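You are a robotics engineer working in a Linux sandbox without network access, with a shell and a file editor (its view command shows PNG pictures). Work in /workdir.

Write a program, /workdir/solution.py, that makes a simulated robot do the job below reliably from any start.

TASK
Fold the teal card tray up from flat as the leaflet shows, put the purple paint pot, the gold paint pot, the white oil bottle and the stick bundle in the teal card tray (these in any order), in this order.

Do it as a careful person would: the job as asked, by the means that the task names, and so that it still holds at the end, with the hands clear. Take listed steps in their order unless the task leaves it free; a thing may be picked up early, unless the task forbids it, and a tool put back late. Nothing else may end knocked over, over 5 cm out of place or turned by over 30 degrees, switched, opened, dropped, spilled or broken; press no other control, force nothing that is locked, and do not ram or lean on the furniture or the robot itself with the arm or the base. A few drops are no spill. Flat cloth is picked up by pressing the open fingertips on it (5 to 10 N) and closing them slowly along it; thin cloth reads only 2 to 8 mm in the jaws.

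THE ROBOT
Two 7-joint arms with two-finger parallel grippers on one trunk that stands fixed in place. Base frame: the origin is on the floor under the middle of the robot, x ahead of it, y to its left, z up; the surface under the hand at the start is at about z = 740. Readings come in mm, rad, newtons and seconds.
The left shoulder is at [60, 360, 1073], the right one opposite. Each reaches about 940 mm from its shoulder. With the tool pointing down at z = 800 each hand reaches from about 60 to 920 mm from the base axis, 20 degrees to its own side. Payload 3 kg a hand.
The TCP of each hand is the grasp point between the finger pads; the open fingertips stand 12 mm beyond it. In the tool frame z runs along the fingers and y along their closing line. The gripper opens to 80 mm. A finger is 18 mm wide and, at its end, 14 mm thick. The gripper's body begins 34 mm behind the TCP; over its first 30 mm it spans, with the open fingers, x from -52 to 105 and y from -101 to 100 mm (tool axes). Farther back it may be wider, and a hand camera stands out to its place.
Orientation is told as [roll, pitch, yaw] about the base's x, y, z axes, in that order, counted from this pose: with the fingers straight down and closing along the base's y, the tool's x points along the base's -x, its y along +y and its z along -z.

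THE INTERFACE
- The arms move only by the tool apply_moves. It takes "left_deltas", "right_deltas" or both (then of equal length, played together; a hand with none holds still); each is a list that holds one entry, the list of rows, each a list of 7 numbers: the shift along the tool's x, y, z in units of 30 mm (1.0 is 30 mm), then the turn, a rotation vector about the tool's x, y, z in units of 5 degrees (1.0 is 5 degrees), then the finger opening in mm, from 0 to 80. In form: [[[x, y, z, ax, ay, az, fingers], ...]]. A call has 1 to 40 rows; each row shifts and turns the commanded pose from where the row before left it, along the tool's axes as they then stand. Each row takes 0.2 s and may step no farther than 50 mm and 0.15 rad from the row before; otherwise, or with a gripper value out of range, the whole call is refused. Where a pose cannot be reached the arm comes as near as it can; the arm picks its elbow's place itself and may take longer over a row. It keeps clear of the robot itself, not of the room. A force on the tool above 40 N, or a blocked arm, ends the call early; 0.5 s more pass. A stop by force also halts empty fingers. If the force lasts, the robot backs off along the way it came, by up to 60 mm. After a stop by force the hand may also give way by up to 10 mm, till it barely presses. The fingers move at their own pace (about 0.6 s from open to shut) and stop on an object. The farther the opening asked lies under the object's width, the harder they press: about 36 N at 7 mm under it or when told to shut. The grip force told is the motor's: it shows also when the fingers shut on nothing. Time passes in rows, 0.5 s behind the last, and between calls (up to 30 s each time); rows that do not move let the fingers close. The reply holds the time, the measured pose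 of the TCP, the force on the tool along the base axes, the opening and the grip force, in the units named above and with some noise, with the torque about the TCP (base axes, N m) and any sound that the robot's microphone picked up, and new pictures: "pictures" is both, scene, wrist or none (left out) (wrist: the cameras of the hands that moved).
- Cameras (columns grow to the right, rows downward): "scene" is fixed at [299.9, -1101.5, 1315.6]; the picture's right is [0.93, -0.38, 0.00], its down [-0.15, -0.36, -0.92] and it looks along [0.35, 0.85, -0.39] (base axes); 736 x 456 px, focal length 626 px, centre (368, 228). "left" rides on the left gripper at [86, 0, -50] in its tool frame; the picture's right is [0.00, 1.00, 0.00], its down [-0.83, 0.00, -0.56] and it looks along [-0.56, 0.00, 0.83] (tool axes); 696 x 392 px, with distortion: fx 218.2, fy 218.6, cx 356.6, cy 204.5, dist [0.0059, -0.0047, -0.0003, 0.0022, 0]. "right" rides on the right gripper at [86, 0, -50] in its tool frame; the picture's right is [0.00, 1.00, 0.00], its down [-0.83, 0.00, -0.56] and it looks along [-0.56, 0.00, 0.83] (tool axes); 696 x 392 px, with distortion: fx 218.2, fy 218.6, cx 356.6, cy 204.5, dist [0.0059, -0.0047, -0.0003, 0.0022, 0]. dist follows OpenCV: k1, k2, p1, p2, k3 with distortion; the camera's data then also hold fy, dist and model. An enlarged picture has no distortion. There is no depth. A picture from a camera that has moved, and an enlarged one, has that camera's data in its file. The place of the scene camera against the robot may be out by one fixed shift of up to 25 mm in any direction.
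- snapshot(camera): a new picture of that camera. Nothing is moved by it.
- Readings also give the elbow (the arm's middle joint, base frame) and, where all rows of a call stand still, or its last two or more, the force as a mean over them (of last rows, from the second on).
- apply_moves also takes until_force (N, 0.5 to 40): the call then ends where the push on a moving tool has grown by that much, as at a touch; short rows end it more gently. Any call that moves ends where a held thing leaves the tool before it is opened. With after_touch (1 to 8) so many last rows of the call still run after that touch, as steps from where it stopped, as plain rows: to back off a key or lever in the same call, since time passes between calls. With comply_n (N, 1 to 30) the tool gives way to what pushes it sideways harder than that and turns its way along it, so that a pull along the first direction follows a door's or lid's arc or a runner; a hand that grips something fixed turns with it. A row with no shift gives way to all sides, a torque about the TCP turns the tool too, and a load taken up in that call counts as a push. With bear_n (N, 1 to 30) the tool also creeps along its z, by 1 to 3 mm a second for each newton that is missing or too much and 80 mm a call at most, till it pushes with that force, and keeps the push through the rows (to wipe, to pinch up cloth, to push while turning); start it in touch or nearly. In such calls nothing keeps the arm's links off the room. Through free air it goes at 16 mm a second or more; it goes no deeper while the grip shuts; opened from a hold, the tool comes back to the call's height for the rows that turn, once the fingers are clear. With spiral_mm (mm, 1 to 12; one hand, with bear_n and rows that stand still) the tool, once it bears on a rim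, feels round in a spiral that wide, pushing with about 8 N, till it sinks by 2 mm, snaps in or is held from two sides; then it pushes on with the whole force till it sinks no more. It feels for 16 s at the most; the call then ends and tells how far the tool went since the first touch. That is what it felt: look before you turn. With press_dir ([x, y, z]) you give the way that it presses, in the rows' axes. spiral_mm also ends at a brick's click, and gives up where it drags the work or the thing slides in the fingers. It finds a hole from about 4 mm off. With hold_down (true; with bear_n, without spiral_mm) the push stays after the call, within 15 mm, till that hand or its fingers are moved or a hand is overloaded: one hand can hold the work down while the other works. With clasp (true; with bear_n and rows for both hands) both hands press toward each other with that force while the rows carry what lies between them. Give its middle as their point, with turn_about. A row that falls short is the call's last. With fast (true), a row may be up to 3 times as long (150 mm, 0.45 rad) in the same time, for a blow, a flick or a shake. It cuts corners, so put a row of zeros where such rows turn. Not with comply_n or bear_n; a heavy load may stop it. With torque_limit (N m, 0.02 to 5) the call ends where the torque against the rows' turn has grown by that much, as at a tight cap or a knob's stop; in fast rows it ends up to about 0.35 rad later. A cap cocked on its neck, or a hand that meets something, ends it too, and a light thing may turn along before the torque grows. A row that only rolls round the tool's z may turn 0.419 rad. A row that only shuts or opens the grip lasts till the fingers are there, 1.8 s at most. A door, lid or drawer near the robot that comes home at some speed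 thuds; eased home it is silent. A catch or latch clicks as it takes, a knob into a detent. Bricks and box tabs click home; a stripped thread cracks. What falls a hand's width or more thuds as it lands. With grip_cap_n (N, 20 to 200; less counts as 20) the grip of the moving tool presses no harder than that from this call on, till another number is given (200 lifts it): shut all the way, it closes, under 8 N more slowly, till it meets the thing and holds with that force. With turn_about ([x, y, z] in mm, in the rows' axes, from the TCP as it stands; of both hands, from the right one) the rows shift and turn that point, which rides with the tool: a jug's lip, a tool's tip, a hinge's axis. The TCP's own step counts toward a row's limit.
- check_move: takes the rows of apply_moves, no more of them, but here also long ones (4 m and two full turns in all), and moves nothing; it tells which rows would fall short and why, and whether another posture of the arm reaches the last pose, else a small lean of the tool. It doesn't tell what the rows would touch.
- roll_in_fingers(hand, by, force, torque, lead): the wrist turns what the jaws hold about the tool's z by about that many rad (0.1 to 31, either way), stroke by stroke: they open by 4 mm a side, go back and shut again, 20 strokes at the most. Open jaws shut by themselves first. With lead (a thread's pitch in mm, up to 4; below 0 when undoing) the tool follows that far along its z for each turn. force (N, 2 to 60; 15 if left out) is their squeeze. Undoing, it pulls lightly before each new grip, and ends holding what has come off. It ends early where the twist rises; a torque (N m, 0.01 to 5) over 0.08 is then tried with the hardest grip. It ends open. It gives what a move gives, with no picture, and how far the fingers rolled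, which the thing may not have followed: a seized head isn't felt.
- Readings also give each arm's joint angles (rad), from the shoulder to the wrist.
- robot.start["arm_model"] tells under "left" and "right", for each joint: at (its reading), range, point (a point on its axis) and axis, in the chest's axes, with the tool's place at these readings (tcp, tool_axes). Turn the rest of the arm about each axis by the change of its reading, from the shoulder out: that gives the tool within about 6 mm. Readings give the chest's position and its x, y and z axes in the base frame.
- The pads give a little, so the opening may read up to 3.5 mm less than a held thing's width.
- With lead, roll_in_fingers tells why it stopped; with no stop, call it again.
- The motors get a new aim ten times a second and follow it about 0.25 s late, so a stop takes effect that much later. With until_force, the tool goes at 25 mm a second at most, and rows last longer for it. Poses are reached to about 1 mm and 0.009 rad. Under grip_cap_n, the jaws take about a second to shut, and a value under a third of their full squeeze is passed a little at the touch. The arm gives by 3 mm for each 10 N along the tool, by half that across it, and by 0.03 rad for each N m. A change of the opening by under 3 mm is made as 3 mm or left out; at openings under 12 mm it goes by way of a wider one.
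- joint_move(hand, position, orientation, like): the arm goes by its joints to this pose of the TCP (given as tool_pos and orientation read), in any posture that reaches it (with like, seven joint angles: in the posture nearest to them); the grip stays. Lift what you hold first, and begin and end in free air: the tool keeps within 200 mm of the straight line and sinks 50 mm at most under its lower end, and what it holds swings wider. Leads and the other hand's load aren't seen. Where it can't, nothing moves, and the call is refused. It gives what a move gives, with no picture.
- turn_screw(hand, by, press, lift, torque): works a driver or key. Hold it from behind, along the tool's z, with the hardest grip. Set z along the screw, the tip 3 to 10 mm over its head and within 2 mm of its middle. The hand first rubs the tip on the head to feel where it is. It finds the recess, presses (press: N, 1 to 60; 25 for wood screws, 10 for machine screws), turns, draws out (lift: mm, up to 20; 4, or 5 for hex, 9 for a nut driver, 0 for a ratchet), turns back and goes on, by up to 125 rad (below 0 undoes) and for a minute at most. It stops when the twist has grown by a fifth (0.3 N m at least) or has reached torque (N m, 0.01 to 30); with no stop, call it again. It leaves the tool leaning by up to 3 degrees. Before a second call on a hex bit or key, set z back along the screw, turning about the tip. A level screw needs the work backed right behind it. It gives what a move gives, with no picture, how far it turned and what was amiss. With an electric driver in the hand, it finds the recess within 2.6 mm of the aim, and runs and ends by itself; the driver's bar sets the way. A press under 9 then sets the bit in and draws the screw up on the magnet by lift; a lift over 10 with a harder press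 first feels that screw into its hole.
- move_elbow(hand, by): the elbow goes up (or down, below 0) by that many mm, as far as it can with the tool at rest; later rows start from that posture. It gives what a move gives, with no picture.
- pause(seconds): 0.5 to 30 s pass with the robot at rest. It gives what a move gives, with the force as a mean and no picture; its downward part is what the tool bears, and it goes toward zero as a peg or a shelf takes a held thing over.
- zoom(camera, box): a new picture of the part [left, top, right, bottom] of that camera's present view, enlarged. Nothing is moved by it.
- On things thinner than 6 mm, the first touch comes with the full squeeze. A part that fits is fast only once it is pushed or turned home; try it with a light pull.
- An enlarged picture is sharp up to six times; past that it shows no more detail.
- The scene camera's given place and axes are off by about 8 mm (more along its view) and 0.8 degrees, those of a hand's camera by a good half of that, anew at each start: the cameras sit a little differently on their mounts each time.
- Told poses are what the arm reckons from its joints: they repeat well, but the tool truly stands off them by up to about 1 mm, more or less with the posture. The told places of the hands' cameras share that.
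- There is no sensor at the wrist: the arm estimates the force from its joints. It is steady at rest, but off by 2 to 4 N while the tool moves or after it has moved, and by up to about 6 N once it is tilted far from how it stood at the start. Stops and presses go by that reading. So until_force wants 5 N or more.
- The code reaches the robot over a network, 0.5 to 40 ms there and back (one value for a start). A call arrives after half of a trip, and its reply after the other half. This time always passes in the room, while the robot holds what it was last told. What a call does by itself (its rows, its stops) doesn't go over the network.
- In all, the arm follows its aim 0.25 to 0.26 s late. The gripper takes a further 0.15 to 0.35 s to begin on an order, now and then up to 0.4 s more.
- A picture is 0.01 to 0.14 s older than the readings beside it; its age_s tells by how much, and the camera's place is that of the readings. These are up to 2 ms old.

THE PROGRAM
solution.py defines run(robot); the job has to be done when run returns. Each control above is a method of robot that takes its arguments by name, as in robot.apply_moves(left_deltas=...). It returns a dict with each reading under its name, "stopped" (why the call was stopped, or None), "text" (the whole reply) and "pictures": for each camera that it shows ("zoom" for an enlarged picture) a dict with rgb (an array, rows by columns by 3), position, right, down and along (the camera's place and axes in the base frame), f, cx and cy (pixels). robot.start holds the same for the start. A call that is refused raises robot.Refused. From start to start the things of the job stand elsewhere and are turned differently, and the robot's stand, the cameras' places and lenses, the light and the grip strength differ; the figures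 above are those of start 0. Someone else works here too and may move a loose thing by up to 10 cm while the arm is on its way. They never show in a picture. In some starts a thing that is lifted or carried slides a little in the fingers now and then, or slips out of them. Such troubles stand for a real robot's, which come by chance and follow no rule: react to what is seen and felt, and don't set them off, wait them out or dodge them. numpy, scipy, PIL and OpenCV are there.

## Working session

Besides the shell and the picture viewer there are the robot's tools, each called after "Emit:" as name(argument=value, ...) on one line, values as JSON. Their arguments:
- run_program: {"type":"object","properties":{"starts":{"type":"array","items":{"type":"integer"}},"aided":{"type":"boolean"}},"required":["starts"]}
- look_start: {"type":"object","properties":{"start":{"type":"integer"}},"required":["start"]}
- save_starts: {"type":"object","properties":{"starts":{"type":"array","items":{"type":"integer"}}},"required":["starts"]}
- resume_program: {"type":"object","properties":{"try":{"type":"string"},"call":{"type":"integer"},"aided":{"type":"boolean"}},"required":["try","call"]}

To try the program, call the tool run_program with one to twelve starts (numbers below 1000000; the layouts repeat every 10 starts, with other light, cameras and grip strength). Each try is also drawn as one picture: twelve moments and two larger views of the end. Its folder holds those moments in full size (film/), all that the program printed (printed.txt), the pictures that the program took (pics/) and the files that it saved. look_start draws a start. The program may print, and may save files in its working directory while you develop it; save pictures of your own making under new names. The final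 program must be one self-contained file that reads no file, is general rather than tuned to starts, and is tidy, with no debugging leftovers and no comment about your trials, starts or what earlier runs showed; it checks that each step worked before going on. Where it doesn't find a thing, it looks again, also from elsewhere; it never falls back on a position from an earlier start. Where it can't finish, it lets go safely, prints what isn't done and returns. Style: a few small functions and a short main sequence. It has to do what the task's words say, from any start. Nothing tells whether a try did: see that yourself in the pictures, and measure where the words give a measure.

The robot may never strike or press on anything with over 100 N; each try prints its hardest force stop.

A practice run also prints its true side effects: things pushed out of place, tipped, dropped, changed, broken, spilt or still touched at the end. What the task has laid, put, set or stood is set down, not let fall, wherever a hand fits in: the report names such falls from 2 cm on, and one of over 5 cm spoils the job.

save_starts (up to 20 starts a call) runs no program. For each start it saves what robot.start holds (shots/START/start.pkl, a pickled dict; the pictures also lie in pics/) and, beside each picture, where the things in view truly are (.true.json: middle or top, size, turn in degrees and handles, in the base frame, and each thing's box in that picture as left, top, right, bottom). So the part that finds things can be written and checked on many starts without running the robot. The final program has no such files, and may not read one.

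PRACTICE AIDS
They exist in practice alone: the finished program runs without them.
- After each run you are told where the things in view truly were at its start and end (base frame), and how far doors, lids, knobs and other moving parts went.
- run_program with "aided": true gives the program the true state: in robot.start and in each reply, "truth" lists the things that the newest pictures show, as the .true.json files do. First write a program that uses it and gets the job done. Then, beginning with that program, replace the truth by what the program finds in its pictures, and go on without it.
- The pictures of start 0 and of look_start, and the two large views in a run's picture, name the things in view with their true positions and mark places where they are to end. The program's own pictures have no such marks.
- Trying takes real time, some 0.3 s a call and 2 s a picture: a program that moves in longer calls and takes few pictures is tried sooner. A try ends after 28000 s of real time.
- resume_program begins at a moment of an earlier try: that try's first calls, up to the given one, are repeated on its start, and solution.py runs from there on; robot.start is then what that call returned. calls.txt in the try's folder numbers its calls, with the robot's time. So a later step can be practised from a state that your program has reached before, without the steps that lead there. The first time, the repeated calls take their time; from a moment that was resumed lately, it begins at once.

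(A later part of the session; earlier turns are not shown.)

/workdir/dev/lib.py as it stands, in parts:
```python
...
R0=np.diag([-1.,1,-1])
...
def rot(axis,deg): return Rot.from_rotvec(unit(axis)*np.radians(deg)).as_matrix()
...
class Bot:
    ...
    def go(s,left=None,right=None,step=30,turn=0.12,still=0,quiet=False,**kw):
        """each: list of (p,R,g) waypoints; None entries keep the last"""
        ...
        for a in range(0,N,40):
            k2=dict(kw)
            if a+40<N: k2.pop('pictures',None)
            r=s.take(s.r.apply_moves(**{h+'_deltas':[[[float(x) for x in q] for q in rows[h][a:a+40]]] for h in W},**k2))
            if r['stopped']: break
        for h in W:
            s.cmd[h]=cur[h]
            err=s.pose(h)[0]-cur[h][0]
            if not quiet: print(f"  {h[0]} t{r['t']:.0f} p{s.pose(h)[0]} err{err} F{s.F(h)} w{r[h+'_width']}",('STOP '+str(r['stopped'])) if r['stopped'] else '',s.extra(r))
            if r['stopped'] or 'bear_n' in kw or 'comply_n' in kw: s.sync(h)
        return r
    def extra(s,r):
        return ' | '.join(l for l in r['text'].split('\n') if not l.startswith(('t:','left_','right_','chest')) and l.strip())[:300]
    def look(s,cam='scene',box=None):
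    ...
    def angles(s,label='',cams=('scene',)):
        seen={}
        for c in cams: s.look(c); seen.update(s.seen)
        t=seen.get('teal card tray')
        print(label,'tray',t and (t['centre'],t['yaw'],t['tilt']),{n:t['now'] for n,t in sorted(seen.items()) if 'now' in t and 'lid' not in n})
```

Emit:
run_program(starts=[7], aided=true)

```text
start 7: the program ran to its end; ended at 32 s after 26 calls; force stops 0; side effects: none; picture: runs/004_start7/film.png
truly, at the start (base frame, mm): teal card tray middle [718.0, -61.0, 741.0], turned -93.0 degrees; purple paint pot middle [702.0, 305.0, 771.0], turned -99.0 degrees; teal card tray inside top [722.0, -61.0, 743.0], turned -93.0 degrees; gold paint pot middle [811.0, 288.0, 771.0], turned -99.0 degrees; white oil bottle middle [686.0, -358.0, 781.0], turned -81.0 degrees; stick bundle middle [819.0, -336.0, 759.0], turned 9.0 degrees; teal card tray left inner wall middle [728.0, 123.0, 741.0], turned to 0.0 degrees (shut 90.0, open 0.0); teal card tray left front ear middle [638.0, 65.0, 741.0], turned to 0.0 degrees (shut 90.0, open 0.0); pot board middle [752.0, 297.0, 744.0], turned -99.0 degrees; teal card tray left wall top middle [726.0, 93.0, 741.0], turned to 0.0 degrees (shut 90.0, open 0.0); teal card tray left outer wall middle [724.0, 64.0, 741.0], turned to 0.0 degrees (shut 90.0, open 0.0); teal card tray right front ear middle [624.0, -178.0, 741.0], turned to 0.0 degrees (shut 90.0, open 0.0); teal card tray left back ear middle [811.0, 56.0, 741.0], turned to 0.0 degrees (shut 90.0, open 0.0); teal card tray right inner wall middle [707.0, -245.0, 741.0], turned to 0.0 degrees (shut 90.0, open 0.0); teal card tray right wall top middle [709.0, -216.0, 741.0],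 turned to 0.0 degrees (shut 90.0, open 0.0); teal card tray front wall middle [629.0, -56.0, 741.0], turned to 0.0 degrees (shut 90.0, open 0.0)
truly, at the end (base frame, mm): teal card tray middle [718.0, -61.0, 741.0], turned -93.0 degrees; purple paint pot middle [702.0, 305.0, 771.0], turned -99.0 degrees; teal card tray inside top [722.0, -61.0, 743.0], turned -93.0 degrees; gold paint pot middle [811.0, 288.0, 771.0], turned -99.0 degrees; white oil bottle middle [686.0, -358.0, 781.0], turned -81.0 degrees; stick bundle middle [819.0, -336.0, 759.0], turned 9.0 degrees; teal card tray front wall middle [629.0, -56.0, 741.0], turned to 0.0 degrees (shut 90.0, open 0.0); teal card tray right front ear middle [624.0, -178.0, 741.0], turned to 0.0 degrees (shut 90.0, open 0.0); teal card tray right outer wall middle [711.0, -186.0, 741.0], turned to 0.0 degrees (shut 90.0, open 0.0); teal card tray right wall top middle [709.0, -216.0, 741.0], turned to 0.0 degrees (shut 90.0, open 0.0); teal card tray left front ear middle [638.0, 65.0, 741.0], turned to 0.0 degrees (shut 90.0, open 0.0); teal card tray right inner wall middle [707.0, -245.0, 741.0], turned to 0.0 degrees (shut 90.0, open 0.0); teal card tray left outer wall middle [724.0, 64.0, 741.0], turned to 0.0 degrees (shut 90.0, open 0.0); teal card tray left inner wall middle [728.0, 123.0, 741.0], turned to 0.0 degrees (shut 90.0, open 0.0); teal card tray back wall middle [806.0, -66.0, 741.0], turned to 0.0 degrees (shut 90.0, open 0.0); teal card tray right back ear middle [797.0, -188.0, 741.0], turned to 0.0 degrees (shut 90.0, open 0.0)
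truly, parts that move: teal card tray left inner wall turns from 90 (shut) to 0 (open) degrees: 0 at the start, 0 to 0 on the way, 0 at the end; teal card tray left front ear turns from 90 (shut) to 0 (open) degrees: 0 at the start, 0 to 0 on the way, 0 at the end; teal card tray left wall top turns from 90 (shut) to 0 (open) degrees: 0 at the start, 0 to 0 on the way, 0 at the end; teal card tray left outer wall turns from 90 (shut) to 0 (open) degrees: 0 at the start, 0 to 0 on the way, 0 at the end; teal card tray right front ear turns from 90 (shut) to 0 (open) degrees: 0 at the start, 0 to 0 on the way, 0 at the end; teal card tray left back ear turns from 90 (shut) to 0 (open) degrees: 0 at the start, 0 to 0 on the way, 0 at the end; teal card tray right inner wall turns from 90 (shut) to 0 (open) degrees: 0 at the start, 0 to 0 on the way, 0 at the end; teal card tray right wall top turns from 90 (shut) to 0 (open) degrees: 0 at the start, 0 to 0 on the way, 0 at the end
 756.2] err[-0.1 -0.3  0.2] F[-1.5 -0.9 -3.3] w0.0  right joints allow a turn about the tool's z of: [2.269, -4.887]
  r t21 p[ 575.4 -100.2  754.2] err[ 0.4 -0.2  0.2] F[-1.4 -0.5 -2.7] w0.0  right joints allow a turn about the tool's z of: [2.269, -4.887]
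  r t22 p[ 575.1 -100.4  753.1] err[ 0.1 -0.4  0.1] F[-0.7 -0.5 -2.8] w0.0  right joints allow a turn about the tool's z of: [2.269, -4.887]
  r t23 p[ 575.1 -100.2  752. ] err[ 0.1 -0.2  0. ] F[ 0.3 -1.  -2.2] w0.0  right joints allow a turn about the tool's z of: [2.269, -4.887]
  r t24 p[ 575.1 -100.2  752. ] err[ 0.1 -0.2  1. ] F[-0.4 -1.5  0.3] w0.0  right joints allow a turn about the tool's z of: [2.269, -4.887]
  r t26 p[ 575.1 -100.2  752. ] err[ 0.1 -0.2  2. ] F[-1.4 -2.   2.7] w0.0  right joints allow a turn about the tool's z of: [2.269, -4.887]
  r t27 p[ 575.1 -100.2  752. ] err[ 0.1 -0.2  3. ] F[-2.2 -2.6  5.1] w0.0  right joints allow a turn about the tool's z of: [2.269, -4.887]
  r t28 p[ 575.1 -100.2  752. ] err[ 0.1 -0.2  4. ] F[-3.2 -3.1  7.5] w0.0  right joints allow a turn about the tool's z of: [2.269, -4.887]
  r t29 p[ 575.1 -100.2  752. ] err[ 0.1 -0.2  4. ] F[-3.  -3.   7.4] w0.0  right joints allow a turn about the tool's z of: [2.269, -4.887]
  r t30 p[ 575.1 -100.2  752. ] err[ 0.1 -0.2  4. ] F[-3.1 -2.9  7.3] w0.0  right joints allow a turn about the tool's z of: [2.269, -4.887]
  r t31 p[ 575.1 -100.2  752. ] err[ 0.1 -0.2  4. ] F[-3.1 -3.1  7.4] w0.0  right joints allow a turn about the tool's z of: [2.269, -4.887]
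t: 27.8
left_tool_pos: [600.0, 199.9, 930.2]
left_orientation: [0.0, -0.005, 0.0]
left_ft_force: [1.2, 0.3, 0.3]
left_mean force: [1.07, 0.19, 0.38]
left_moment: [0.03, 0.18, 0.06]
left_width: 0.0
left_gripper_force: 27.8
left_joint angles: [0.237, 0.23, 0.052, 2.162, -0.019, 0.745, 0.302]
left_elbow: [207.1, 319.9, 1362.1]
right_tool_pos: [575.1, -100.2, 752.0]
right_orientation: [0.0, 0.0, -0.002]
right_ft_force: [-3.2, -3.1, 7.5]
right_mean force: [-3.12, -3.01, 7.46]
right_moment: [0.13, -0.08, 0.06]
right_width: 0.0
right_gripper_force: 27.9
right_joint angles: [0.34, 0.653, 0.113, 2.07, -0.166, 0.429, 0.583]
right_elbow: [298.9, -266.0, 1273.9]
right joints allow a turn about the tool's z of: [2.269, -4.887]
chest position: [-0.5, -0.2, 1073.1]
chest axes: [[1.0, 0.0, 0.0003], [0.0, 1.0, 0.0], [-0.0003, 0.0, 1.0]]
  r t32 p[ 574.6 -100.3  799.9] err[-0.4 -0.3 -0.1] F[ 1.1 -0.1 -3.7] w0.0  right joints allow a turn about the tool's z of: [2.269, -4.712]
```

```bash
cd /workdir; cat > dev/mont <<'E'
#!/usr/bin/env python3
# mont RUN [pattern] [cols] [scale] [from:to]
import sys,glob
from PIL import Image,ImageDraw
run=sorted(glob.glob(f'/workdir/runs/{sys.argv[1]}*'))[-1] if sys.argv[1]!='L' else sorted(glob.glob('/workdir/runs/*'),key=lambda s:int(s.split('/')[-1].split('_')[0]))[-1]
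pat=sys.argv[2] if len(sys.argv)>2 else 'pics/*zoom.png'; cols=int(sys.argv[3]) if len(sys.argv)>3 else 2; sc=float(sys.argv[4]) if len(sys.argv)>4 else 1
fs=sorted(sum([glob.glob(run+'/'+p) for p in pat.split(',')],[]))
if len(sys.argv)>5:
    a=sys.argv[5]
    fs=eval(f'fs[{a}]') if ':' in a else [fs[int(i)] for i in a.split(',')]
ims=[Image.open(f).convert('RGB') for f in fs]; ims=[i.resize((int(i.width*sc),int(i.height*sc)),Image.LANCZOS) for i in ims]
w=max(i.width for i in ims); h=max(i.height for i in ims)
W=Image.new('RGB',(w*min(cols,len(ims)),h*((len(ims)+cols-1)//cols)))
for k,i in enumerate(ims):
    ImageDraw.Draw(i).text((3,3),fs[k].split('/')[-1],fill=(255,255,0)); W.paste(i,((k%cols)*w,(k//cols)*h))
W.save('/workdir/pics/a.png'); print(run,len(fs))
E
chmod +x dev/mont; dev/mont L; sed -i "s/l.startswith(('t:','left_','right_','chest'))/l.startswith(('t:','left_','right_','chest','left joints','right joints'))/" dev/lib.py; head -12 runs/004*/printed.txt | cut -c1-200
```

```text
/workdir/runs/004_start7 4
  l t2 p[559.4 149.1 951. ] err[-0.6 -0.9  1. ] F[-0.2 -0.8 -1. ] w80.1  left joints allow a turn about the tool's z of: [4.712, -1.571] | right joints allow a turn about the tool's z of: [1.745, -4.0
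  r t2 p[ 599.5 -199.6  949.7] err[-0.5  0.4 -0.3] F[-1.5 -1.9 -1.6] w29.7  left joints allow a turn about the tool's z of: [4.712, -1.571] | right joints allow a turn about the tool's z of: [1.745, -
  l t6 p[600.8 -20.3 930.7] err[ 0.8 -0.3  0.7] F[-1.9  0.7 -3. ] w80.1  left joints allow a turn about the tool's z of: [2.967, -4.014] | right joints allow a turn about the tool's z of: [1.745, -4.7
  r t6 p[ 600.3 -150.5  900.3] err[ 0.3 -0.5  0.3] F[ 0.9 -2.2 -3.6] w29.7  left joints allow a turn about the tool's z of: [2.967, -4.014] | right joints allow a turn about the tool's z of: [1.745, -
355.82153044740426 246.7201721233908 [600.7  75.9 904.5] [ 0.  -1.  -0.2]
  r t10 p[ 600.3 -190.8  900.2] err[ 0.3 -0.8  0.2] F[-0.6 -2.9 -2.6] w29.7  right joints allow a turn about the tool's z of: [3.491, -2.967]
355.9589324688563 246.7745794653767 [600.5  76.  904.4] [ 0.  -1.  -0.2]
330.6194114986324 206.48372572757066 [ 266.7 -683.7 1051.1] [ 0.6  0.8 -0.2]
  r t13 p[ 600.3 -190.6  900.4] err[ 0.3 -0.6  0.4] F[-0.2 -1.1 -1.6] w0.0  right joints allow a turn about the tool's z of: [1.92, -4.538]
331.1495035364952 246.6722003920045 [ 266.7 -683.7 1051.1] [ 0.6  0.8 -0.2]
  l t17 p[600.2 200.1 930.1] err[0.2 0.1 0.1] F[0.5 0.1 0.1] w0.0  left joints allow a turn about the tool's z of: [4.538, -1.92]
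  r t19 p[ 574.8 -100.3  765.2] err[-0.2 -0.3  0.2] F[-0.2 -1.7 -2.1] w0.0  right joints allow a turn about the tool's z of: [2.269, -4.712]
```

View /workdir/pics/a.png

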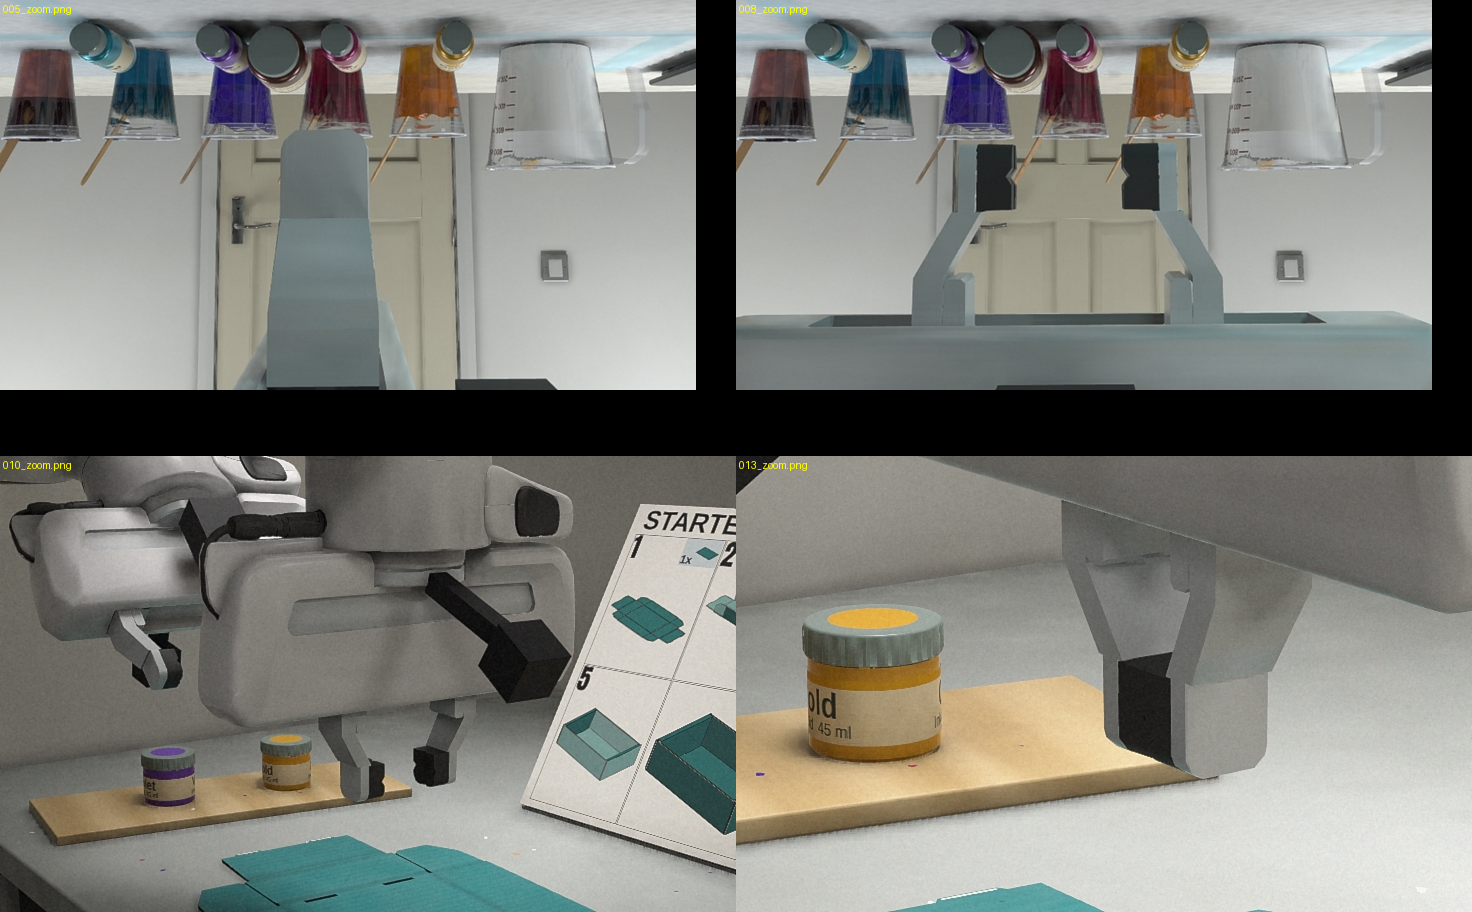

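```bash
cd /workdir/dev; cat >> lib.py <<'E'
Z=np.array([0,0,1.])
class Tray:
    """frame: a = away from robot (across), l = to the left (long axis)"""
    def __init__(s,c,deg):
        s.c=np.array([c[0],c[1],740.]); s.deg=deg; s.R=rot(Z,deg)
    def p(s,a,l,z): return s.c+s.R@[a,l,z]
    def d(s,a,l,z): return s.R@np.array([a,l,z],float)
def tray(b):
    t=b.T['teal card tray']; return Tray(t['centre'],(t['yaw']%180)-90)
SG={'left':1,'right':-1}
def side(T,h,lean=0,fwd=0):
    """closing line across the tray, camera outward; lean: top leans outward; fwd: top leans toward robot"""
    s=SG[h]; return T.R@rot([0,1,0],-fwd)@rot([1,0,0],-s*lean)@rot(Z,-s*90)@R0
def tcp(pt,R,off): return np.asarray(pt)-R@np.asarray(off,float)
def low(R,g=0):
    """how far the lowest fingertip point lies under the TCP"""
    y=g/2+14; P=np.array([[sx*x,sy*y,z] for sx in(-1,1) for sy in(-1,1) for x,z in((5,12),(7.8,10.8),(9,8))])
    return -(P@R.T)[:,2].min()
E
cat > e2.py <<'E'
def run(robot):
    b=Bot(robot); T=tray(b)
    def both(T,z,**k): 
        return b.go(**{h:(T.p(0,SG[h]*70,z+low(side(T,h,15))),side(T,h,15),0) for h in SG},**k)
    b.go(**{h:(T.p(-50,SG[h]*120,150),side(T,h,15),0) for h in SG},still=2)
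    both(T,10,still=2); both(T,1,still=2)
    T2=Tray([680,0],0)
    both(T2,1,step=10,still=2); b.angles('drag')
    both(T2,20); b.angles('drag',('scene','left')); T=tray(b)
    Rl=side(T,'left',25); Rr=side(T,'right',0)
    b.go(left=(T.p(20,70,20+low(Rl)),Rl,0),right=(T.p(-115-14-6,-60,12+20),Rr,0))
    b.go(left=(T.p(20,70,-3+low(Rl)),Rl,0),right=(T.p(-115-14-6,-60,12.3),Rr,0),still=2)
    for a in (-116,-115,-114,-113): b.go(right=(T.p(a-14,-60,12.3),),still=2)
    def at(th,r=52,dn=1.2):
        t=np.radians(th); return T.p(-61.5-r*np.cos(t)-14,-60,12+1.5+r*np.sin(t)-dn)
    for th in (5,10,20): b.go(right=(at(th),),step=2,still=2); b.angles(f'th{th}')
    b.go(right=[(at(th),) for th in range(25,50,5)],step=5,still=2); b.angles('45')
    b.go(right=(T.p(-61.5-14-1.5,-60,12+35),),step=5,still=2); b.angles('90')
    b.go(right=(T.p(-61.5-14-50,-60,12+35),),step=10,still=2); b.angles('rel')
    robot.pause(seconds=10); b.angles('rel10')
E
./mk lib.py e2.py
```

```text
(no output)
```

Emit:
run_program(starts=[7], aided=true)

```text
start 7: the program ran to its end; ended at 39 s after 28 calls; force stops 2, the hardest at 64 N; side effects: kit tray is still touched; picture: runs/005_start7/film.png
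truly, at the start (base frame, mm): teal card tray middle [718.0, -61.0, 741.0], turned -93.0 degrees; purple paint pot middle [702.0, 305.0, 771.0], turned -99.0 degrees; teal card tray inside top [722.0, -61.0, 743.0], turned -93.0 degrees; gold paint pot middle [811.0, 288.0, 771.0], turned -99.0 degrees; white oil bottle middle [686.0, -358.0, 781.0], turned -81.0 degrees; stick bundle middle [819.0, -336.0, 759.0], turned 9.0 degrees; teal card tray left inner wall middle [728.0, 123.0, 741.0], turned to 0.0 degrees (shut 90.0, open 0.0); teal card tray left front ear middle [638.0, 65.0, 741.0], turned to 0.0 degrees (shut 90.0, open 0.0); pot board middle [752.0, 297.0, 744.0], turned -99.0 degrees; teal card tray left wall top middle [726.0, 93.0, 741.0], turned to 0.0 degrees (shut 90.0, open 0.0); teal card tray left outer wall middle [724.0, 64.0, 741.0], turned to 0.0 degrees (shut 90.0, open 0.0); teal card tray right front ear middle [624.0, -178.0, 741.0], turned to 0.0 degrees (shut 90.0, open 0.0); teal card tray left back ear middle [811.0, 56.0, 741.0], turned to 0.0 degrees (shut 90.0, open 0.0); teal card tray right inner wall middle [707.0, -245.0, 741.0], turned to 0.0 degrees (shut 90.0, open 0.0); teal card tray right wall top middle [709.0, -216.0, 741.0], turned to 0.0 degrees (shut 90.0, open 0.0); teal card tray front wall middle [629.0, -56.0, 741.0], turned to 0.0 degrees (shut 90.0, open 0.0)
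truly, at the end (base frame, mm): teal card tray middle [688.0, -7.0, 741.0], turned -91.0 degrees; teal card tray inside top [692.0, -7.0, 743.0], turned -91.0 degrees; white oil bottle middle [686.0, -358.0, 781.0], turned -81.0 degrees; stick bundle middle [819.0, -336.0, 759.0], turned 9.0 degrees; teal card tray left outer wall middle [690.0, 118.0, 742.0], turned to 0.0 degrees (shut 90.0, open 0.0); teal card tray front wall middle [600.0, -5.0, 742.0], turned to 0.0 degrees (shut 90.0, open 0.0); teal card tray right front ear middle [599.0, -127.0, 742.0], turned to 0.0 degrees (shut 90.0, open 0.0); teal card tray left back ear middle [777.0, 113.0, 742.0], turned to 0.0 degrees (shut 90.0, open 0.0); teal card tray left wall top middle [691.0, 148.0, 742.0], turned to -0.0 degrees (shut 90.0, open 0.0); teal card tray back wall middle [776.0, -9.0, 742.0], turned to 0.0 degrees (shut 90.0, open 0.0); teal card tray left inner wall middle [692.0, 177.0, 742.0], turned to -0.0 degrees (shut 90.0, open 0.0); teal card tray left front ear middle [604.0, 117.0, 742.0], turned to 0.0 degrees (shut 90.0, open 0.0); teal card tray right outer wall middle [686.0, -132.0, 742.0], turned to 0.0 degrees (shut 90.0, open 0.0); teal card tray right wall top middle [685.0, -162.0, 742.0], turned to 0.0 degrees (shut 90.0, open 0.0); teal card tray right inner wall middle [685.0, -191.0, 742.0], turned to 0.0 degrees (shut 90.0, open 0.0); teal card tray right back ear middle [773.0, -131.0, 742.0], turned to 0.0 degrees (shut 90.0, open 0.0)
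truly, parts that move: teal card tray left inner wall turns from 90 (shut) to 0 (open) degrees: 0 at the start, 0 to 0 on the way, -0 at the end; teal card tray left front ear turns from 90 (shut) to 0 (open) degrees: 0 at the start, 0 to 0 on the way, 0 at the end; teal card tray left wall top turns from 90 (shut) to 0 (open) degrees: 0 at the start, 0 to 0 on the way, -0 at the end; teal card tray left outer wall turns from 90 (shut) to 0 (open) degrees: 0 at the start, 0 to 0 on the way, 0 at the end; teal card tray right front ear turns from 90 (shut) to 0 (open) degrees: 0 at the start, 0 to 0 on the way, 0 at the end; teal card tray left back ear turns from 90 (shut) to 0 (open) degrees: 0 at the start, 0 to 0 on the way, 0 at the end; teal card tray right inner wall turns from 90 (shut) to 0 (open) degrees: 0 at the start, 0 to 0 on the way, 0 at the end; teal card tray right wall top turns from 90 (shut) to 0 (open) degrees: 0 at the start, 0 to 0 on the way, 0 at the end
  0.6] F[-1.2  0.  -3.5] w0.0  stops so far: 2, the hardest at 64 N
th5 tray ([688.0, -7.0, 741.0], -91.0, 0) {'back wall': 0.0, 'front wall': 0.0, 'left back ear': 0.0, 'left front ear': 0.0, 'left inner wall': -0.0, 'left outer wall': 0.0, 'left wall top': -0.0, 'right front ear': 0.0, 'right outer wall': 0.0, 'right wall top': 0.0}
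  r t20 p[559.1 -64.9 761.6] err[-0.2 -0.1  0.3] F[-0.1  0.1 -4.2] w0.0  stops so far: 2, the hardest at 64 N
th10 tray ([688.0, -7.0, 741.0], -91.0, 0) {'back wall': 0.0, 'front wall': 0.0, 'left back ear': 0.0, 'left front ear': 0.0, 'left inner wall': -0.0, 'left outer wall': 0.0, 'left wall top': -0.0, 'right front ear': 0.0, 'right outer wall': 0.0, 'right wall top': 0.0}
  r t22 p[561.4 -64.4 771.1] err[-0.2  0.4  1. ] F[-1.3 -0.5 -4.1] w0.0  stops so far: 2, the hardest at 64 N
th20 tray ([688.0, -7.0, 741.0], -91.0, 0) {'back wall': 0.0, 'front wall': 0.0, 'left back ear': 0.0, 'left front ear': 0.0, 'left inner wall': -0.0, 'left outer wall': 0.0, 'left wall top': -0.0, 'right front ear': 0.0, 'right outer wall': 0.0, 'right wall top': 0.0}
  r t24 p[573.6 -65.1 789.7] err[-0.1 -0.1  0.6] F[-0.7 -1.3 -2.6] w0.0  stops so far: 2, the hardest at 64 N
45 tray ([688.0, -7.0, 741.0], -91.0, 0) {'back wall': 0.0, 'front wall': 0.0, 'left back ear': 0.0, 'left front ear': 0.0, 'left inner wall': -0.0, 'left outer wall': 0.0, 'left wall top': -0.0, 'right front ear': 0.0, 'right outer wall': 0.0, 'right wall top': 0.0}
  r t27 p[608.9 -65.3 787.3] err[-0.1  0.3  0.3] F[-2.9 -1.1 -4.1] w0.0  stops so far: 2, the hardest at 64 N
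90 tray ([688.0, -7.0, 741.0], -91.0, 0) {'back wall': 0.0, 'front wall': 0.0, 'left back ear': 0.0, 'left front ear': 0.0, 'left inner wall': -0.0, 'left outer wall': 0.0, 'left wall top': -0.0, 'right front ear': 0.0, 'right outer wall': 0.0, 'right wall top': 0.0}
  r t28 p[560.8 -64.2 787.7] err[0.3 0.6 0.7] F[ 1.1  1.4 -0.9] w0.0  stops so far: 2, the hardest at 64 N
rel tray ([688.0, -7.0, 741.0], -91.0, 0) {'back wall': 0.0, 'front wall': 0.0, 'left back ear': 0.0, 'left front ear': 0.0, 'left inner wall': -0.0, 'left outer wall': 0.0, 'left wall top': -0.0, 'right front ear': 0.0, 'right outer wall': 0.0, 'right wall top': 0.0}
rel10 tray ([688.0, -7.0, 741.0], -91.0, 0) {'back wall': 0.0, 'front wall': 0.0, 'left back ear': 0.0, 'left front ear': 0.0, 'left inner wall': -0.0, 'left outer wall': 0.0, 'left wall top': -0.0, 'right front ear': 0.0, 'right outer wall': 0.0, 'right wall top': 0.0}
```

```bash
cd /workdir; cat > dev/pr <<'E'
#!/bin/bash
d=$(ls -d /workdir/runs/* | sort -t/ -k4 -n | tail -1); [ -n "$1" ] && d=$(ls -d /workdir/runs/$1* | tail -1); cat $d/printed.txt
E
chmod +x dev/pr; dev/pr | cut -c1-330; dev/mont L 'pics/*scene.png' 3 0.7 1:
```

```text
  l t4 p[674.3  61.5 889.9] err[-0.   0.  -0.1] F[ 0.7 -0.8  0.6] w0.0  
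  r t4 p[ 661.4 -178.6  890.1] err[-0.4 -0.4  0.1] F[-1.  -0.7 -5.1] w0.0  
  l t6 p[720.5   9.  762.7] err[-1.2  0.1 -0.2] F[-1.2  0.1 -2. ] w0.0  
  r t6 p[ 714.5 -130.5  763.2] err[0.2 0.4 0.3] F[-0.3 -1.8 -4.9] w0.0  
  l t7 p[720.9   9.2 756.8] err[-0.8  0.3  2.9] F[-1.4 -0.3  4. ] w0.0  
  r t7 p[ 714.7 -130.8  756.9] err[0.4 0.1 3. ] F[-2.5 -0.3  3.6] w0.0  
  l t9 p[679.2  70.4 757.2] err[-0.8  0.4  3.3] F[-0.3 -1.9 -0.1] w9.9 STOP stopped in row 10 (left hand): the force on the tool passed its limit at 40 N (the readings are from after the stop); the commanded pose is now the measured one stops so far: 1, the hardest at 40 N | stopped in row 10 (left hand): the force on the tool p
  r t9 p[678.9 -69.7 756.8] err[-1.1  0.3  2.9] F[ 0.8 -3.7 -0.8] w0.0 STOP stopped in row 10 (left hand): the force on the tool passed its limit at 40 N (the readings are from after the stop); the commanded pose is now the measured one stops so far: 1, the hardest at 40 N | stopped in row 10 (left hand): the force on the tool p
drag tray ([687.0, -7.0, 741.0], -91.0, 0) {'front wall': 0.0, 'left back ear': 0.0, 'left front ear': 0.0, 'left inner wall': -0.0, 'left outer wall': 0.0, 'left wall top': 0.0, 'right back ear': 0.0, 'right front ear': 0.0, 'right outer wall': 0.0, 'right wall top': -0.0}
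  l t10 p[680.4  69.  772.1] err[ 0.4 -1.  -0.8] F[ 0.1 -1.1 -1.8] w0.0  stops so far: 1, the hardest at 40 N
  r t10 p[680.8 -70.7 772.5] err[ 0.8 -0.7 -0.4] F[-0.2 -1.5 -3.9] w0.0  stops so far: 1, the hardest at 40 N
drag tray ([687.0, -7.0, 741.0], -91.0, 0) {'front wall': 0.0, 'left back ear': 0.0, 'left front ear': 0.0, 'left inner wall': -0.0, 'left outer wall': 0.0, 'left wall top': 0.0, 'right back ear': 0.0, 'right front ear': 0.0, 'right outer wall': 0.0, 'right wall top': -0.0}
  l t12 p[709.2  62.2 772.3] err[ 1.  -0.4 -0.8] F[-1.4 -0.1 -0.3] w0.0  stops so far: 1, the hardest at 40 N
  r t12 p[552.1 -65.9 771.7] err[ 1.1 -1.3 -0.3] F[-0.4 -2.  -2.9] w0.0  stops so far: 1, the hardest at 40 N
  l t13 p[708.5  61.4 757.8] err[ 0.3 -1.2  7.7] F[-1.9 -0.1 -1.4] w0.0 STOP stopped in row 3 (left hand): the force on the tool passed its limit at 64 N (the readings are from after the stop); the commanded pose is now the measured one stops so far: 2, the hardest at 64 N | stopped in row 3 (left hand): the force on the tool pa
  r t13 p[551.6 -65.4 758.8] err[ 0.6 -0.8  6.5] F[ 0.  -0.5 -2.2] w0.0 STOP stopped in row 3 (left hand): the force on the tool passed its limit at 64 N (the readings are from after the stop); the commanded pose is now the measured one stops so far: 2, the hardest at 64 N | stopped in row 3 (left hand): the force on the tool pa
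  r t14 p[555.8 -64.1 753.1] err[-0.2  0.6  0.8] F[-0.9  0.5 -1.4] w0.0  stops so far: 2, the hardest at 64 N
  r t15 p[556.8 -64.8 753.1] err[-0.2 -0.1  0.8] F[-1.1  0.1 -1.7] w0.0  stops so far: 2, the hardest at 64 N
  r t16 p[557.9 -64.9 753. ] err[-0.1 -0.1  0.7] F[-0.6  0.  -1.8] w0.0  stops so far: 2, the hardest at 64 N
  r t17 p[558.7 -64.  753.2] err[-0.3  0.8  0.9] F[-0.9 -0.1 -2.7] w0.0  stops so far: 2, the hardest at 64 N
  r t19 p[558.3 -64.7 757.4] err[-0.4  0.1  0.6] F[-1.2  0.  -3.5] w0.0  stops so far: 2, the hardest at 64 N
th5 tray ([688.0, -7.0, 741.0], -91.0, 0) {'back wall': 0.0, 'front wall': 0.0, 'left back ear': 0.0, 'left front ear': 0.0, 'left inner wall': -0.0, 'left outer wall': 0.0, 'left wall top': -0.0, 'right front ear': 0.0, 'right outer wall': 0.0, 'right wall top': 0.0}
  r t20 p[559.1 -64.9 761.6] err[-0.2 -0.1  0.3] F[-0.1  0.1 -4.2] w0.0  stops so far: 2, the hardest at 64 N
th10 tray ([688.0, -7.0, 741.0], -91.0, 0) {'back wall': 0.0, 'front wall': 0.0, 'left back ear': 0.0, 'left front ear': 0.0, 'left inner wall': -0.0, 'left outer wall': 0.0, 'left wall top': -0.0, 'right front ear': 0.0, 'right outer wall': 0.0, 'right wall top': 0.0}
  r t22 p[561.4 -64.4 771.1] err[-0.2  0.4  1. ] F[-1.3 -0.5 -4.1] w0.0  stops so far: 2, the hardest at 64 N
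th20 tray ([688.0, -7.0, 741.0], -91.0, 0) {'back wall': 0.0, 'front wall': 0.0, 'left back ear': 0.0, 'left front ear': 0.0, 'left inner wall': -0.0, 'left outer wall': 0.0, 'left wall top': -0.0, 'right front ear': 0.0, 'right outer wall': 0.0, 'right wall top': 0.0}
  r t24 p[573.6 -65.1 789.7] err[-0.1 -0.1  0.6] F[-0.7 -1.3 -2.6] w0.0  stops so far: 2, the hardest at 64 N
45 tray ([688.0, -7.0, 741.0], -91.0, 0) {'back wall': 0.0, 'front wall': 0.0, 'left back ear': 0.0, 'left front ear': 0.0, 'left inner wall': -0.0, 'left outer wall': 0.0, 'left wall top': -0.0, 'right front ear': 0.0, 'right outer wall': 0.0, 'right wall top': 0.0}
  r t27 p[608.9 -65.3 787.3] err[-0.1  0.3  0.3] F[-2.9 -1.1 -4.1] w0.0  stops so far: 2, the hardest at 64 N
90 tray ([688.0, -7.0, 741.0], -91.0, 0) {'back wall': 0.0, 'front wall': 0.0, 'left back ear': 0.0, 'left front ear': 0.0, 'left inner wall': -0.0, 'left outer wall': 0.0, 'left wall top': -0.0, 'right front ear': 0.0, 'right outer wall': 0.0, 'right wall top': 0.0}
  r t28 p[560.8 -64.2 787.7] err[0.3 0.6 0.7] F[ 1.1  1.4 -0.9] w0.0  stops so far: 2, the hardest at 64 N
rel tray ([688.0, -7.0, 741.0], -91.0, 0) {'back wall': 0.0, 'front wall': 0.0, 'left back ear': 0.0, 'left front ear': 0.0, 'left inner wall': -0.0, 'left outer wall': 0.0, 'left wall top': -0.0, 'right front ear': 0.0, 'right outer wall': 0.0, 'right wall top': 0.0}
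rel10 tray ([688.0, -7.0, 741.0], -91.0, 0) {'back wall': 0.0, 'front wall': 0.0, 'left back ear': 0.0, 'left front ear': 0.0, 'left inner wall': -0.0, 'left outer wall': 0.0, 'left wall top': -0.0, 'right front ear': 0.0, 'right outer wall': 0.0, 'right wall top': 0.0}
/workdir/runs/005_start7 9
```

View /workdir/pics/a.png

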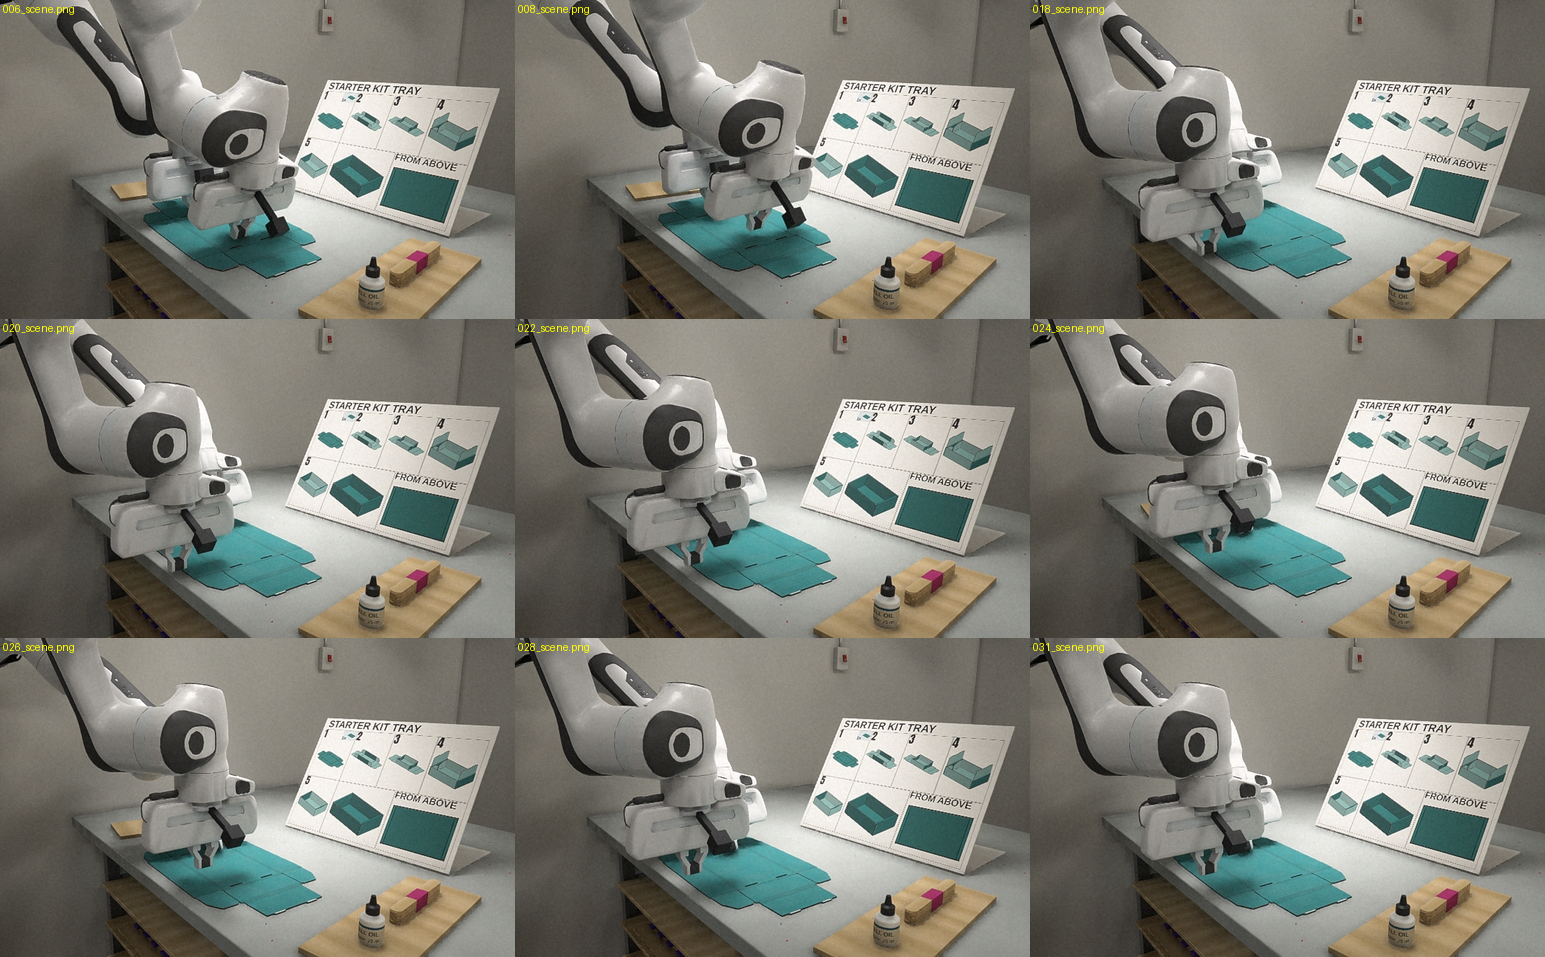

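```bash
cd /workdir/dev; sed -i "s/'right joints'))/'right joints','stops so far','stopped in'))/; s/('STOP '+str(r\['stopped'\]))/('STOP '+str(r['stopped'])[:100])/" lib.py
python3 - <<'E'
s=open('lib.py').read()
s=s.replace("""print(label,'tray',t and (t['centre'],t['yaw'],t['tilt']),{n:t['now'] for n,t in sorted(seen.items()) if 'now' in t and 'lid' not in n})""",
"""print('##',label,t and (t['centre'],t['yaw'],t['tilt']),' '.join(''.join(w[0] for w in n.split())+'=%.0f'%t['now'] for n,t in sorted(seen.items()) if 'now' in t and 'lid' not in n and abs(t['now'])>.5))""")
s+='''
def finish(b):
    print('.'*1700)
'''
open('lib.py','w').write(s)
E
cat > e2.py <<'E'
def run(robot):
    b=Bot(robot); T=tray(b)
    def both(T,z,**k): 
        return b.go(**{h:(T.p(0,SG[h]*75,z+low(side(T,h,5))),side(T,h,5),0) for h in SG},**k)
    b.go(**{h:(T.p(-50,SG[h]*120,150),side(T,h,5),0) for h in SG},still=2)
    both(T,10,still=2); both(T,1,still=2)
    T2=Tray([690,0],0)
    for f in (.25,.5,.75,1): both(Tray(T.c+(T2.c-T.c)*f,T.deg*(1-f)),1,step=5,still=2)
    both(T2,20); b.angles('drag',('scene','left')); T=tray(b)
    Rl=side(T,'left',10); Rr=side(T,'right',0)
    b.go(left=(T.p(20,75,20+low(Rl)),Rl,0),right=(T.p(-115-14-6,-60,12+20),Rr,0))
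    b.go(left=(T.p(20,75,-3+low(Rl)),Rl,0),right=(T.p(-115-14-6,-60,12.3),Rr,0),still=2,step=5)
    for a in (-116,-114,-113,-112,-111): b.go(right=(T.p(a-14,-60,12.3),),still=2)
    def at(th,r=50,dn=1.2):
        t=np.radians(th); return T.p(-61.5-r*np.cos(t)-14,-60,12+1.5+r*np.sin(t)-dn)
    for th in (5,10,20): b.go(right=(at(th),),step=2,still=2); b.angles(f'th{th}')
    b.go(right=[(at(th),) for th in range(25,50,5)],step=5,still=2); b.angles('45')
    b.go(right=(T.p(-61.5-14-1.5,-60,12+35),),step=5,still=2); b.angles('90')
    b.go(right=(T.p(-61.5-14-50,-60,12+35),),step=10,still=2); b.angles('rel')
    robot.pause(seconds=10); b.angles('rel10'); finish(b)
E
./mk lib.py e2.py
```

```text
(no output)
```

Emit:
run_program(starts=[7], aided=true)

```text
start 7: the program ran to its end; ended at 45 s after 31 calls; force stops 1, the hardest at 40 N; side effects: kit tray is still touched; picture: runs/006_start7/film.png
truly, at the start (base frame, mm): teal card tray middle [718.0, -61.0, 741.0], turned -93.0 degrees; purple paint pot middle [702.0, 305.0, 771.0], turned -99.0 degrees; teal card tray inside top [722.0, -61.0, 743.0], turned -93.0 degrees; gold paint pot middle [811.0, 288.0, 771.0], turned -99.0 degrees; white oil bottle middle [686.0, -358.0, 781.0], turned -81.0 degrees; stick bundle middle [819.0, -336.0, 759.0], turned 9.0 degrees; teal card tray left inner wall middle [728.0, 123.0, 741.0], turned to 0.0 degrees (shut 90.0, open 0.0); teal card tray left front ear middle [638.0, 65.0, 741.0], turned to 0.0 degrees (shut 90.0, open 0.0); pot board middle [752.0, 297.0, 744.0], turned -99.0 degrees; teal card tray left wall top middle [726.0, 93.0, 741.0], turned to 0.0 degrees (shut 90.0, open 0.0); teal card tray left outer wall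 middle [724.0, 64.0, 741.0], turned to 0.0 degrees (shut 90.0, open 0.0); teal card tray right front ear middle [624.0, -178.0, 741.0], turned to 0.0 degrees (shut 90.0, open 0.0); teal card tray left back ear middle [811.0, 56.0, 741.0], turned to 0.0 degrees (shut 90.0, open 0.0); teal card tray right inner wall middle [707.0, -245.0, 741.0], turned to 0.0 degrees (shut 90.0, open 0.0); teal card tray right wall top middle [709.0, -216.0, 741.0], turned to 0.0 degrees (shut 90.0, open 0.0); teal card tray front wall middle [629.0, -56.0, 741.0], turned to 0.0 degrees (shut 90.0, open 0.0)
truly, at the end (base frame, mm): teal card tray middle [701.0, -9.0, 741.0], turned -90.0 degrees; teal card tray inside top [705.0, -9.0, 743.0], turned -90.0 degrees; white oil bottle middle [686.0, -358.0, 781.0], turned -81.0 degrees; stick bundle middle [819.0, -336.0, 759.0], turned 9.0 degrees; teal card tray left outer wall middle [702.0, 116.0, 742.0], turned to 0.0 degrees (shut 90.0, open 0.0); teal card tray left back ear middle [788.0, 113.0, 742.0], turned to 0.0 degrees (shut 90.0, open 0.0); teal card tray left wall top middle [702.0, 146.0, 742.0], turned to -0.0 degrees (shut 90.0, open 0.0); teal card tray front wall middle [613.0, -8.0, 742.0], turned to 1.1 degrees (shut 90.0, open 0.0); teal card tray right front ear middle [613.0, -130.0, 742.0], turned to 0.0 degrees (shut 90.0, open 0.0); teal card tray back wall middle [789.0, -9.0, 742.0], turned to 0.0 degrees (shut 90.0, open 0.0); teal card tray left inner wall middle [702.0, 176.0, 742.0], turned to -0.0 degrees (shut 90.0, open 0.0); teal card tray left front ear middle [615.0, 114.0, 742.0], turned to 0.0 degrees (shut 90.0, open 0.0); teal card tray right outer wall middle [700.0, -134.0, 742.0],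 turned to 0.0 degrees (shut 90.0, open 0.0); teal card tray right wall top middle [700.0, -163.0, 742.0], turned to -0.0 degrees (shut 90.0, open 0.0); teal card tray right inner wall middle [699.0, -193.0, 742.0], turned to -0.0 degrees (shut 90.0, open 0.0); teal card tray right back ear middle [787.0, -131.0, 742.0], turned to 0.0 degrees (shut 90.0, open 0.0)
truly, parts that move: teal card tray left inner wall turns from 90 (shut) to 0 (open) degrees: 0 at the start, 0 to 0 on the way, -0 at the end; teal card tray left front ear turns from 90 (shut) to 0 (open) degrees: 0 at the start, 0 to 0 on the way, 0 at the end; teal card tray left wall top turns from 90 (shut) to 0 (open) degrees: 0 at the start, 0 to 0 on the way, -0 at the end; teal card tray left outer wall turns from 90 (shut) to 0 (open) degrees: 0 at the start, 0 to 0 on the way, 0 at the end; teal card tray right front ear turns from 90 (shut) to 0 (open) degrees: 0 at the start, 0 to 0 on the way, 0 at the end; teal card tray left back ear turns from 90 (shut) to 0 (open) degrees: 0 at the start, 0 to 0 on the way, 0 at the end; teal card tray right inner wall turns from 90 (shut) to 0 (open) degrees: 0 at the start, 0 to 0 on the way, -0 at the end; teal card tray right wall top turns from 90 (shut) to 0 (open) degrees: 0 at the start, 0 to 0 on the way, -0 at the end
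rr[-0.8 -0.6  1.3] F[-5.8 -1.6 -3.1] w0.0  
  r t25 p[571.6 -66.  757.2] err[-0.1 -0.2  0.5] F[-3.4 -1.5 -4.9] w0.0  
## th5 ([701.0, -8.0, 742.0], -90.0, 0) fw=3
  r t26 p[573.  -65.8 762.3] err[0.8 0.  1.3] F[-1.5 -1.4 -3.2] w0.0  
## th10 ([701.0, -8.0, 741.0], -90.0, 0) fw=1
  r t28 p[575.3 -65.5 770.6] err[0.8 0.4 1.2] F[-1.1 -0.2 -1. ] w0.0  
## th20 ([701.0, -8.0, 741.0], -90.0, 0) fw=1
  r t30 p[586.8 -66.4 789.2] err[ 0.7 -0.3  1.5] F[-1.6 -2.  -4.3] w0.0  
## 45 ([701.0, -8.0, 741.0], -90.0, 0) fw=1
  r t32 p[619.9 -66.6 788.3] err[-0.1  0.   1.3] F[-1.2 -0.7 -4. ] w0.0  
## 90 ([701.0, -8.0, 741.0], -90.0, 0) fw=1
  r t34 p[571.6 -66.  788.5] err[ 0.1 -0.2  1.5] F[ 2.4 -0.8 -1.1] w0.0  
## rel ([701.0, -8.0, 741.0], -90.0, 0) fw=1
## rel10 ([701.0, -9.0, 741.0], -90.0, 0) fw=1
.................................................................................................................................................................................................................................................................................................................................................................................................................................................................................................................................................................................................................................................................................................................................................................................................................................................................................................................................................................................................................................................................................................................................................................................................................................................................................................................................................................................................................................................................................................................................................................................................................................................................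...................................................................................................
```

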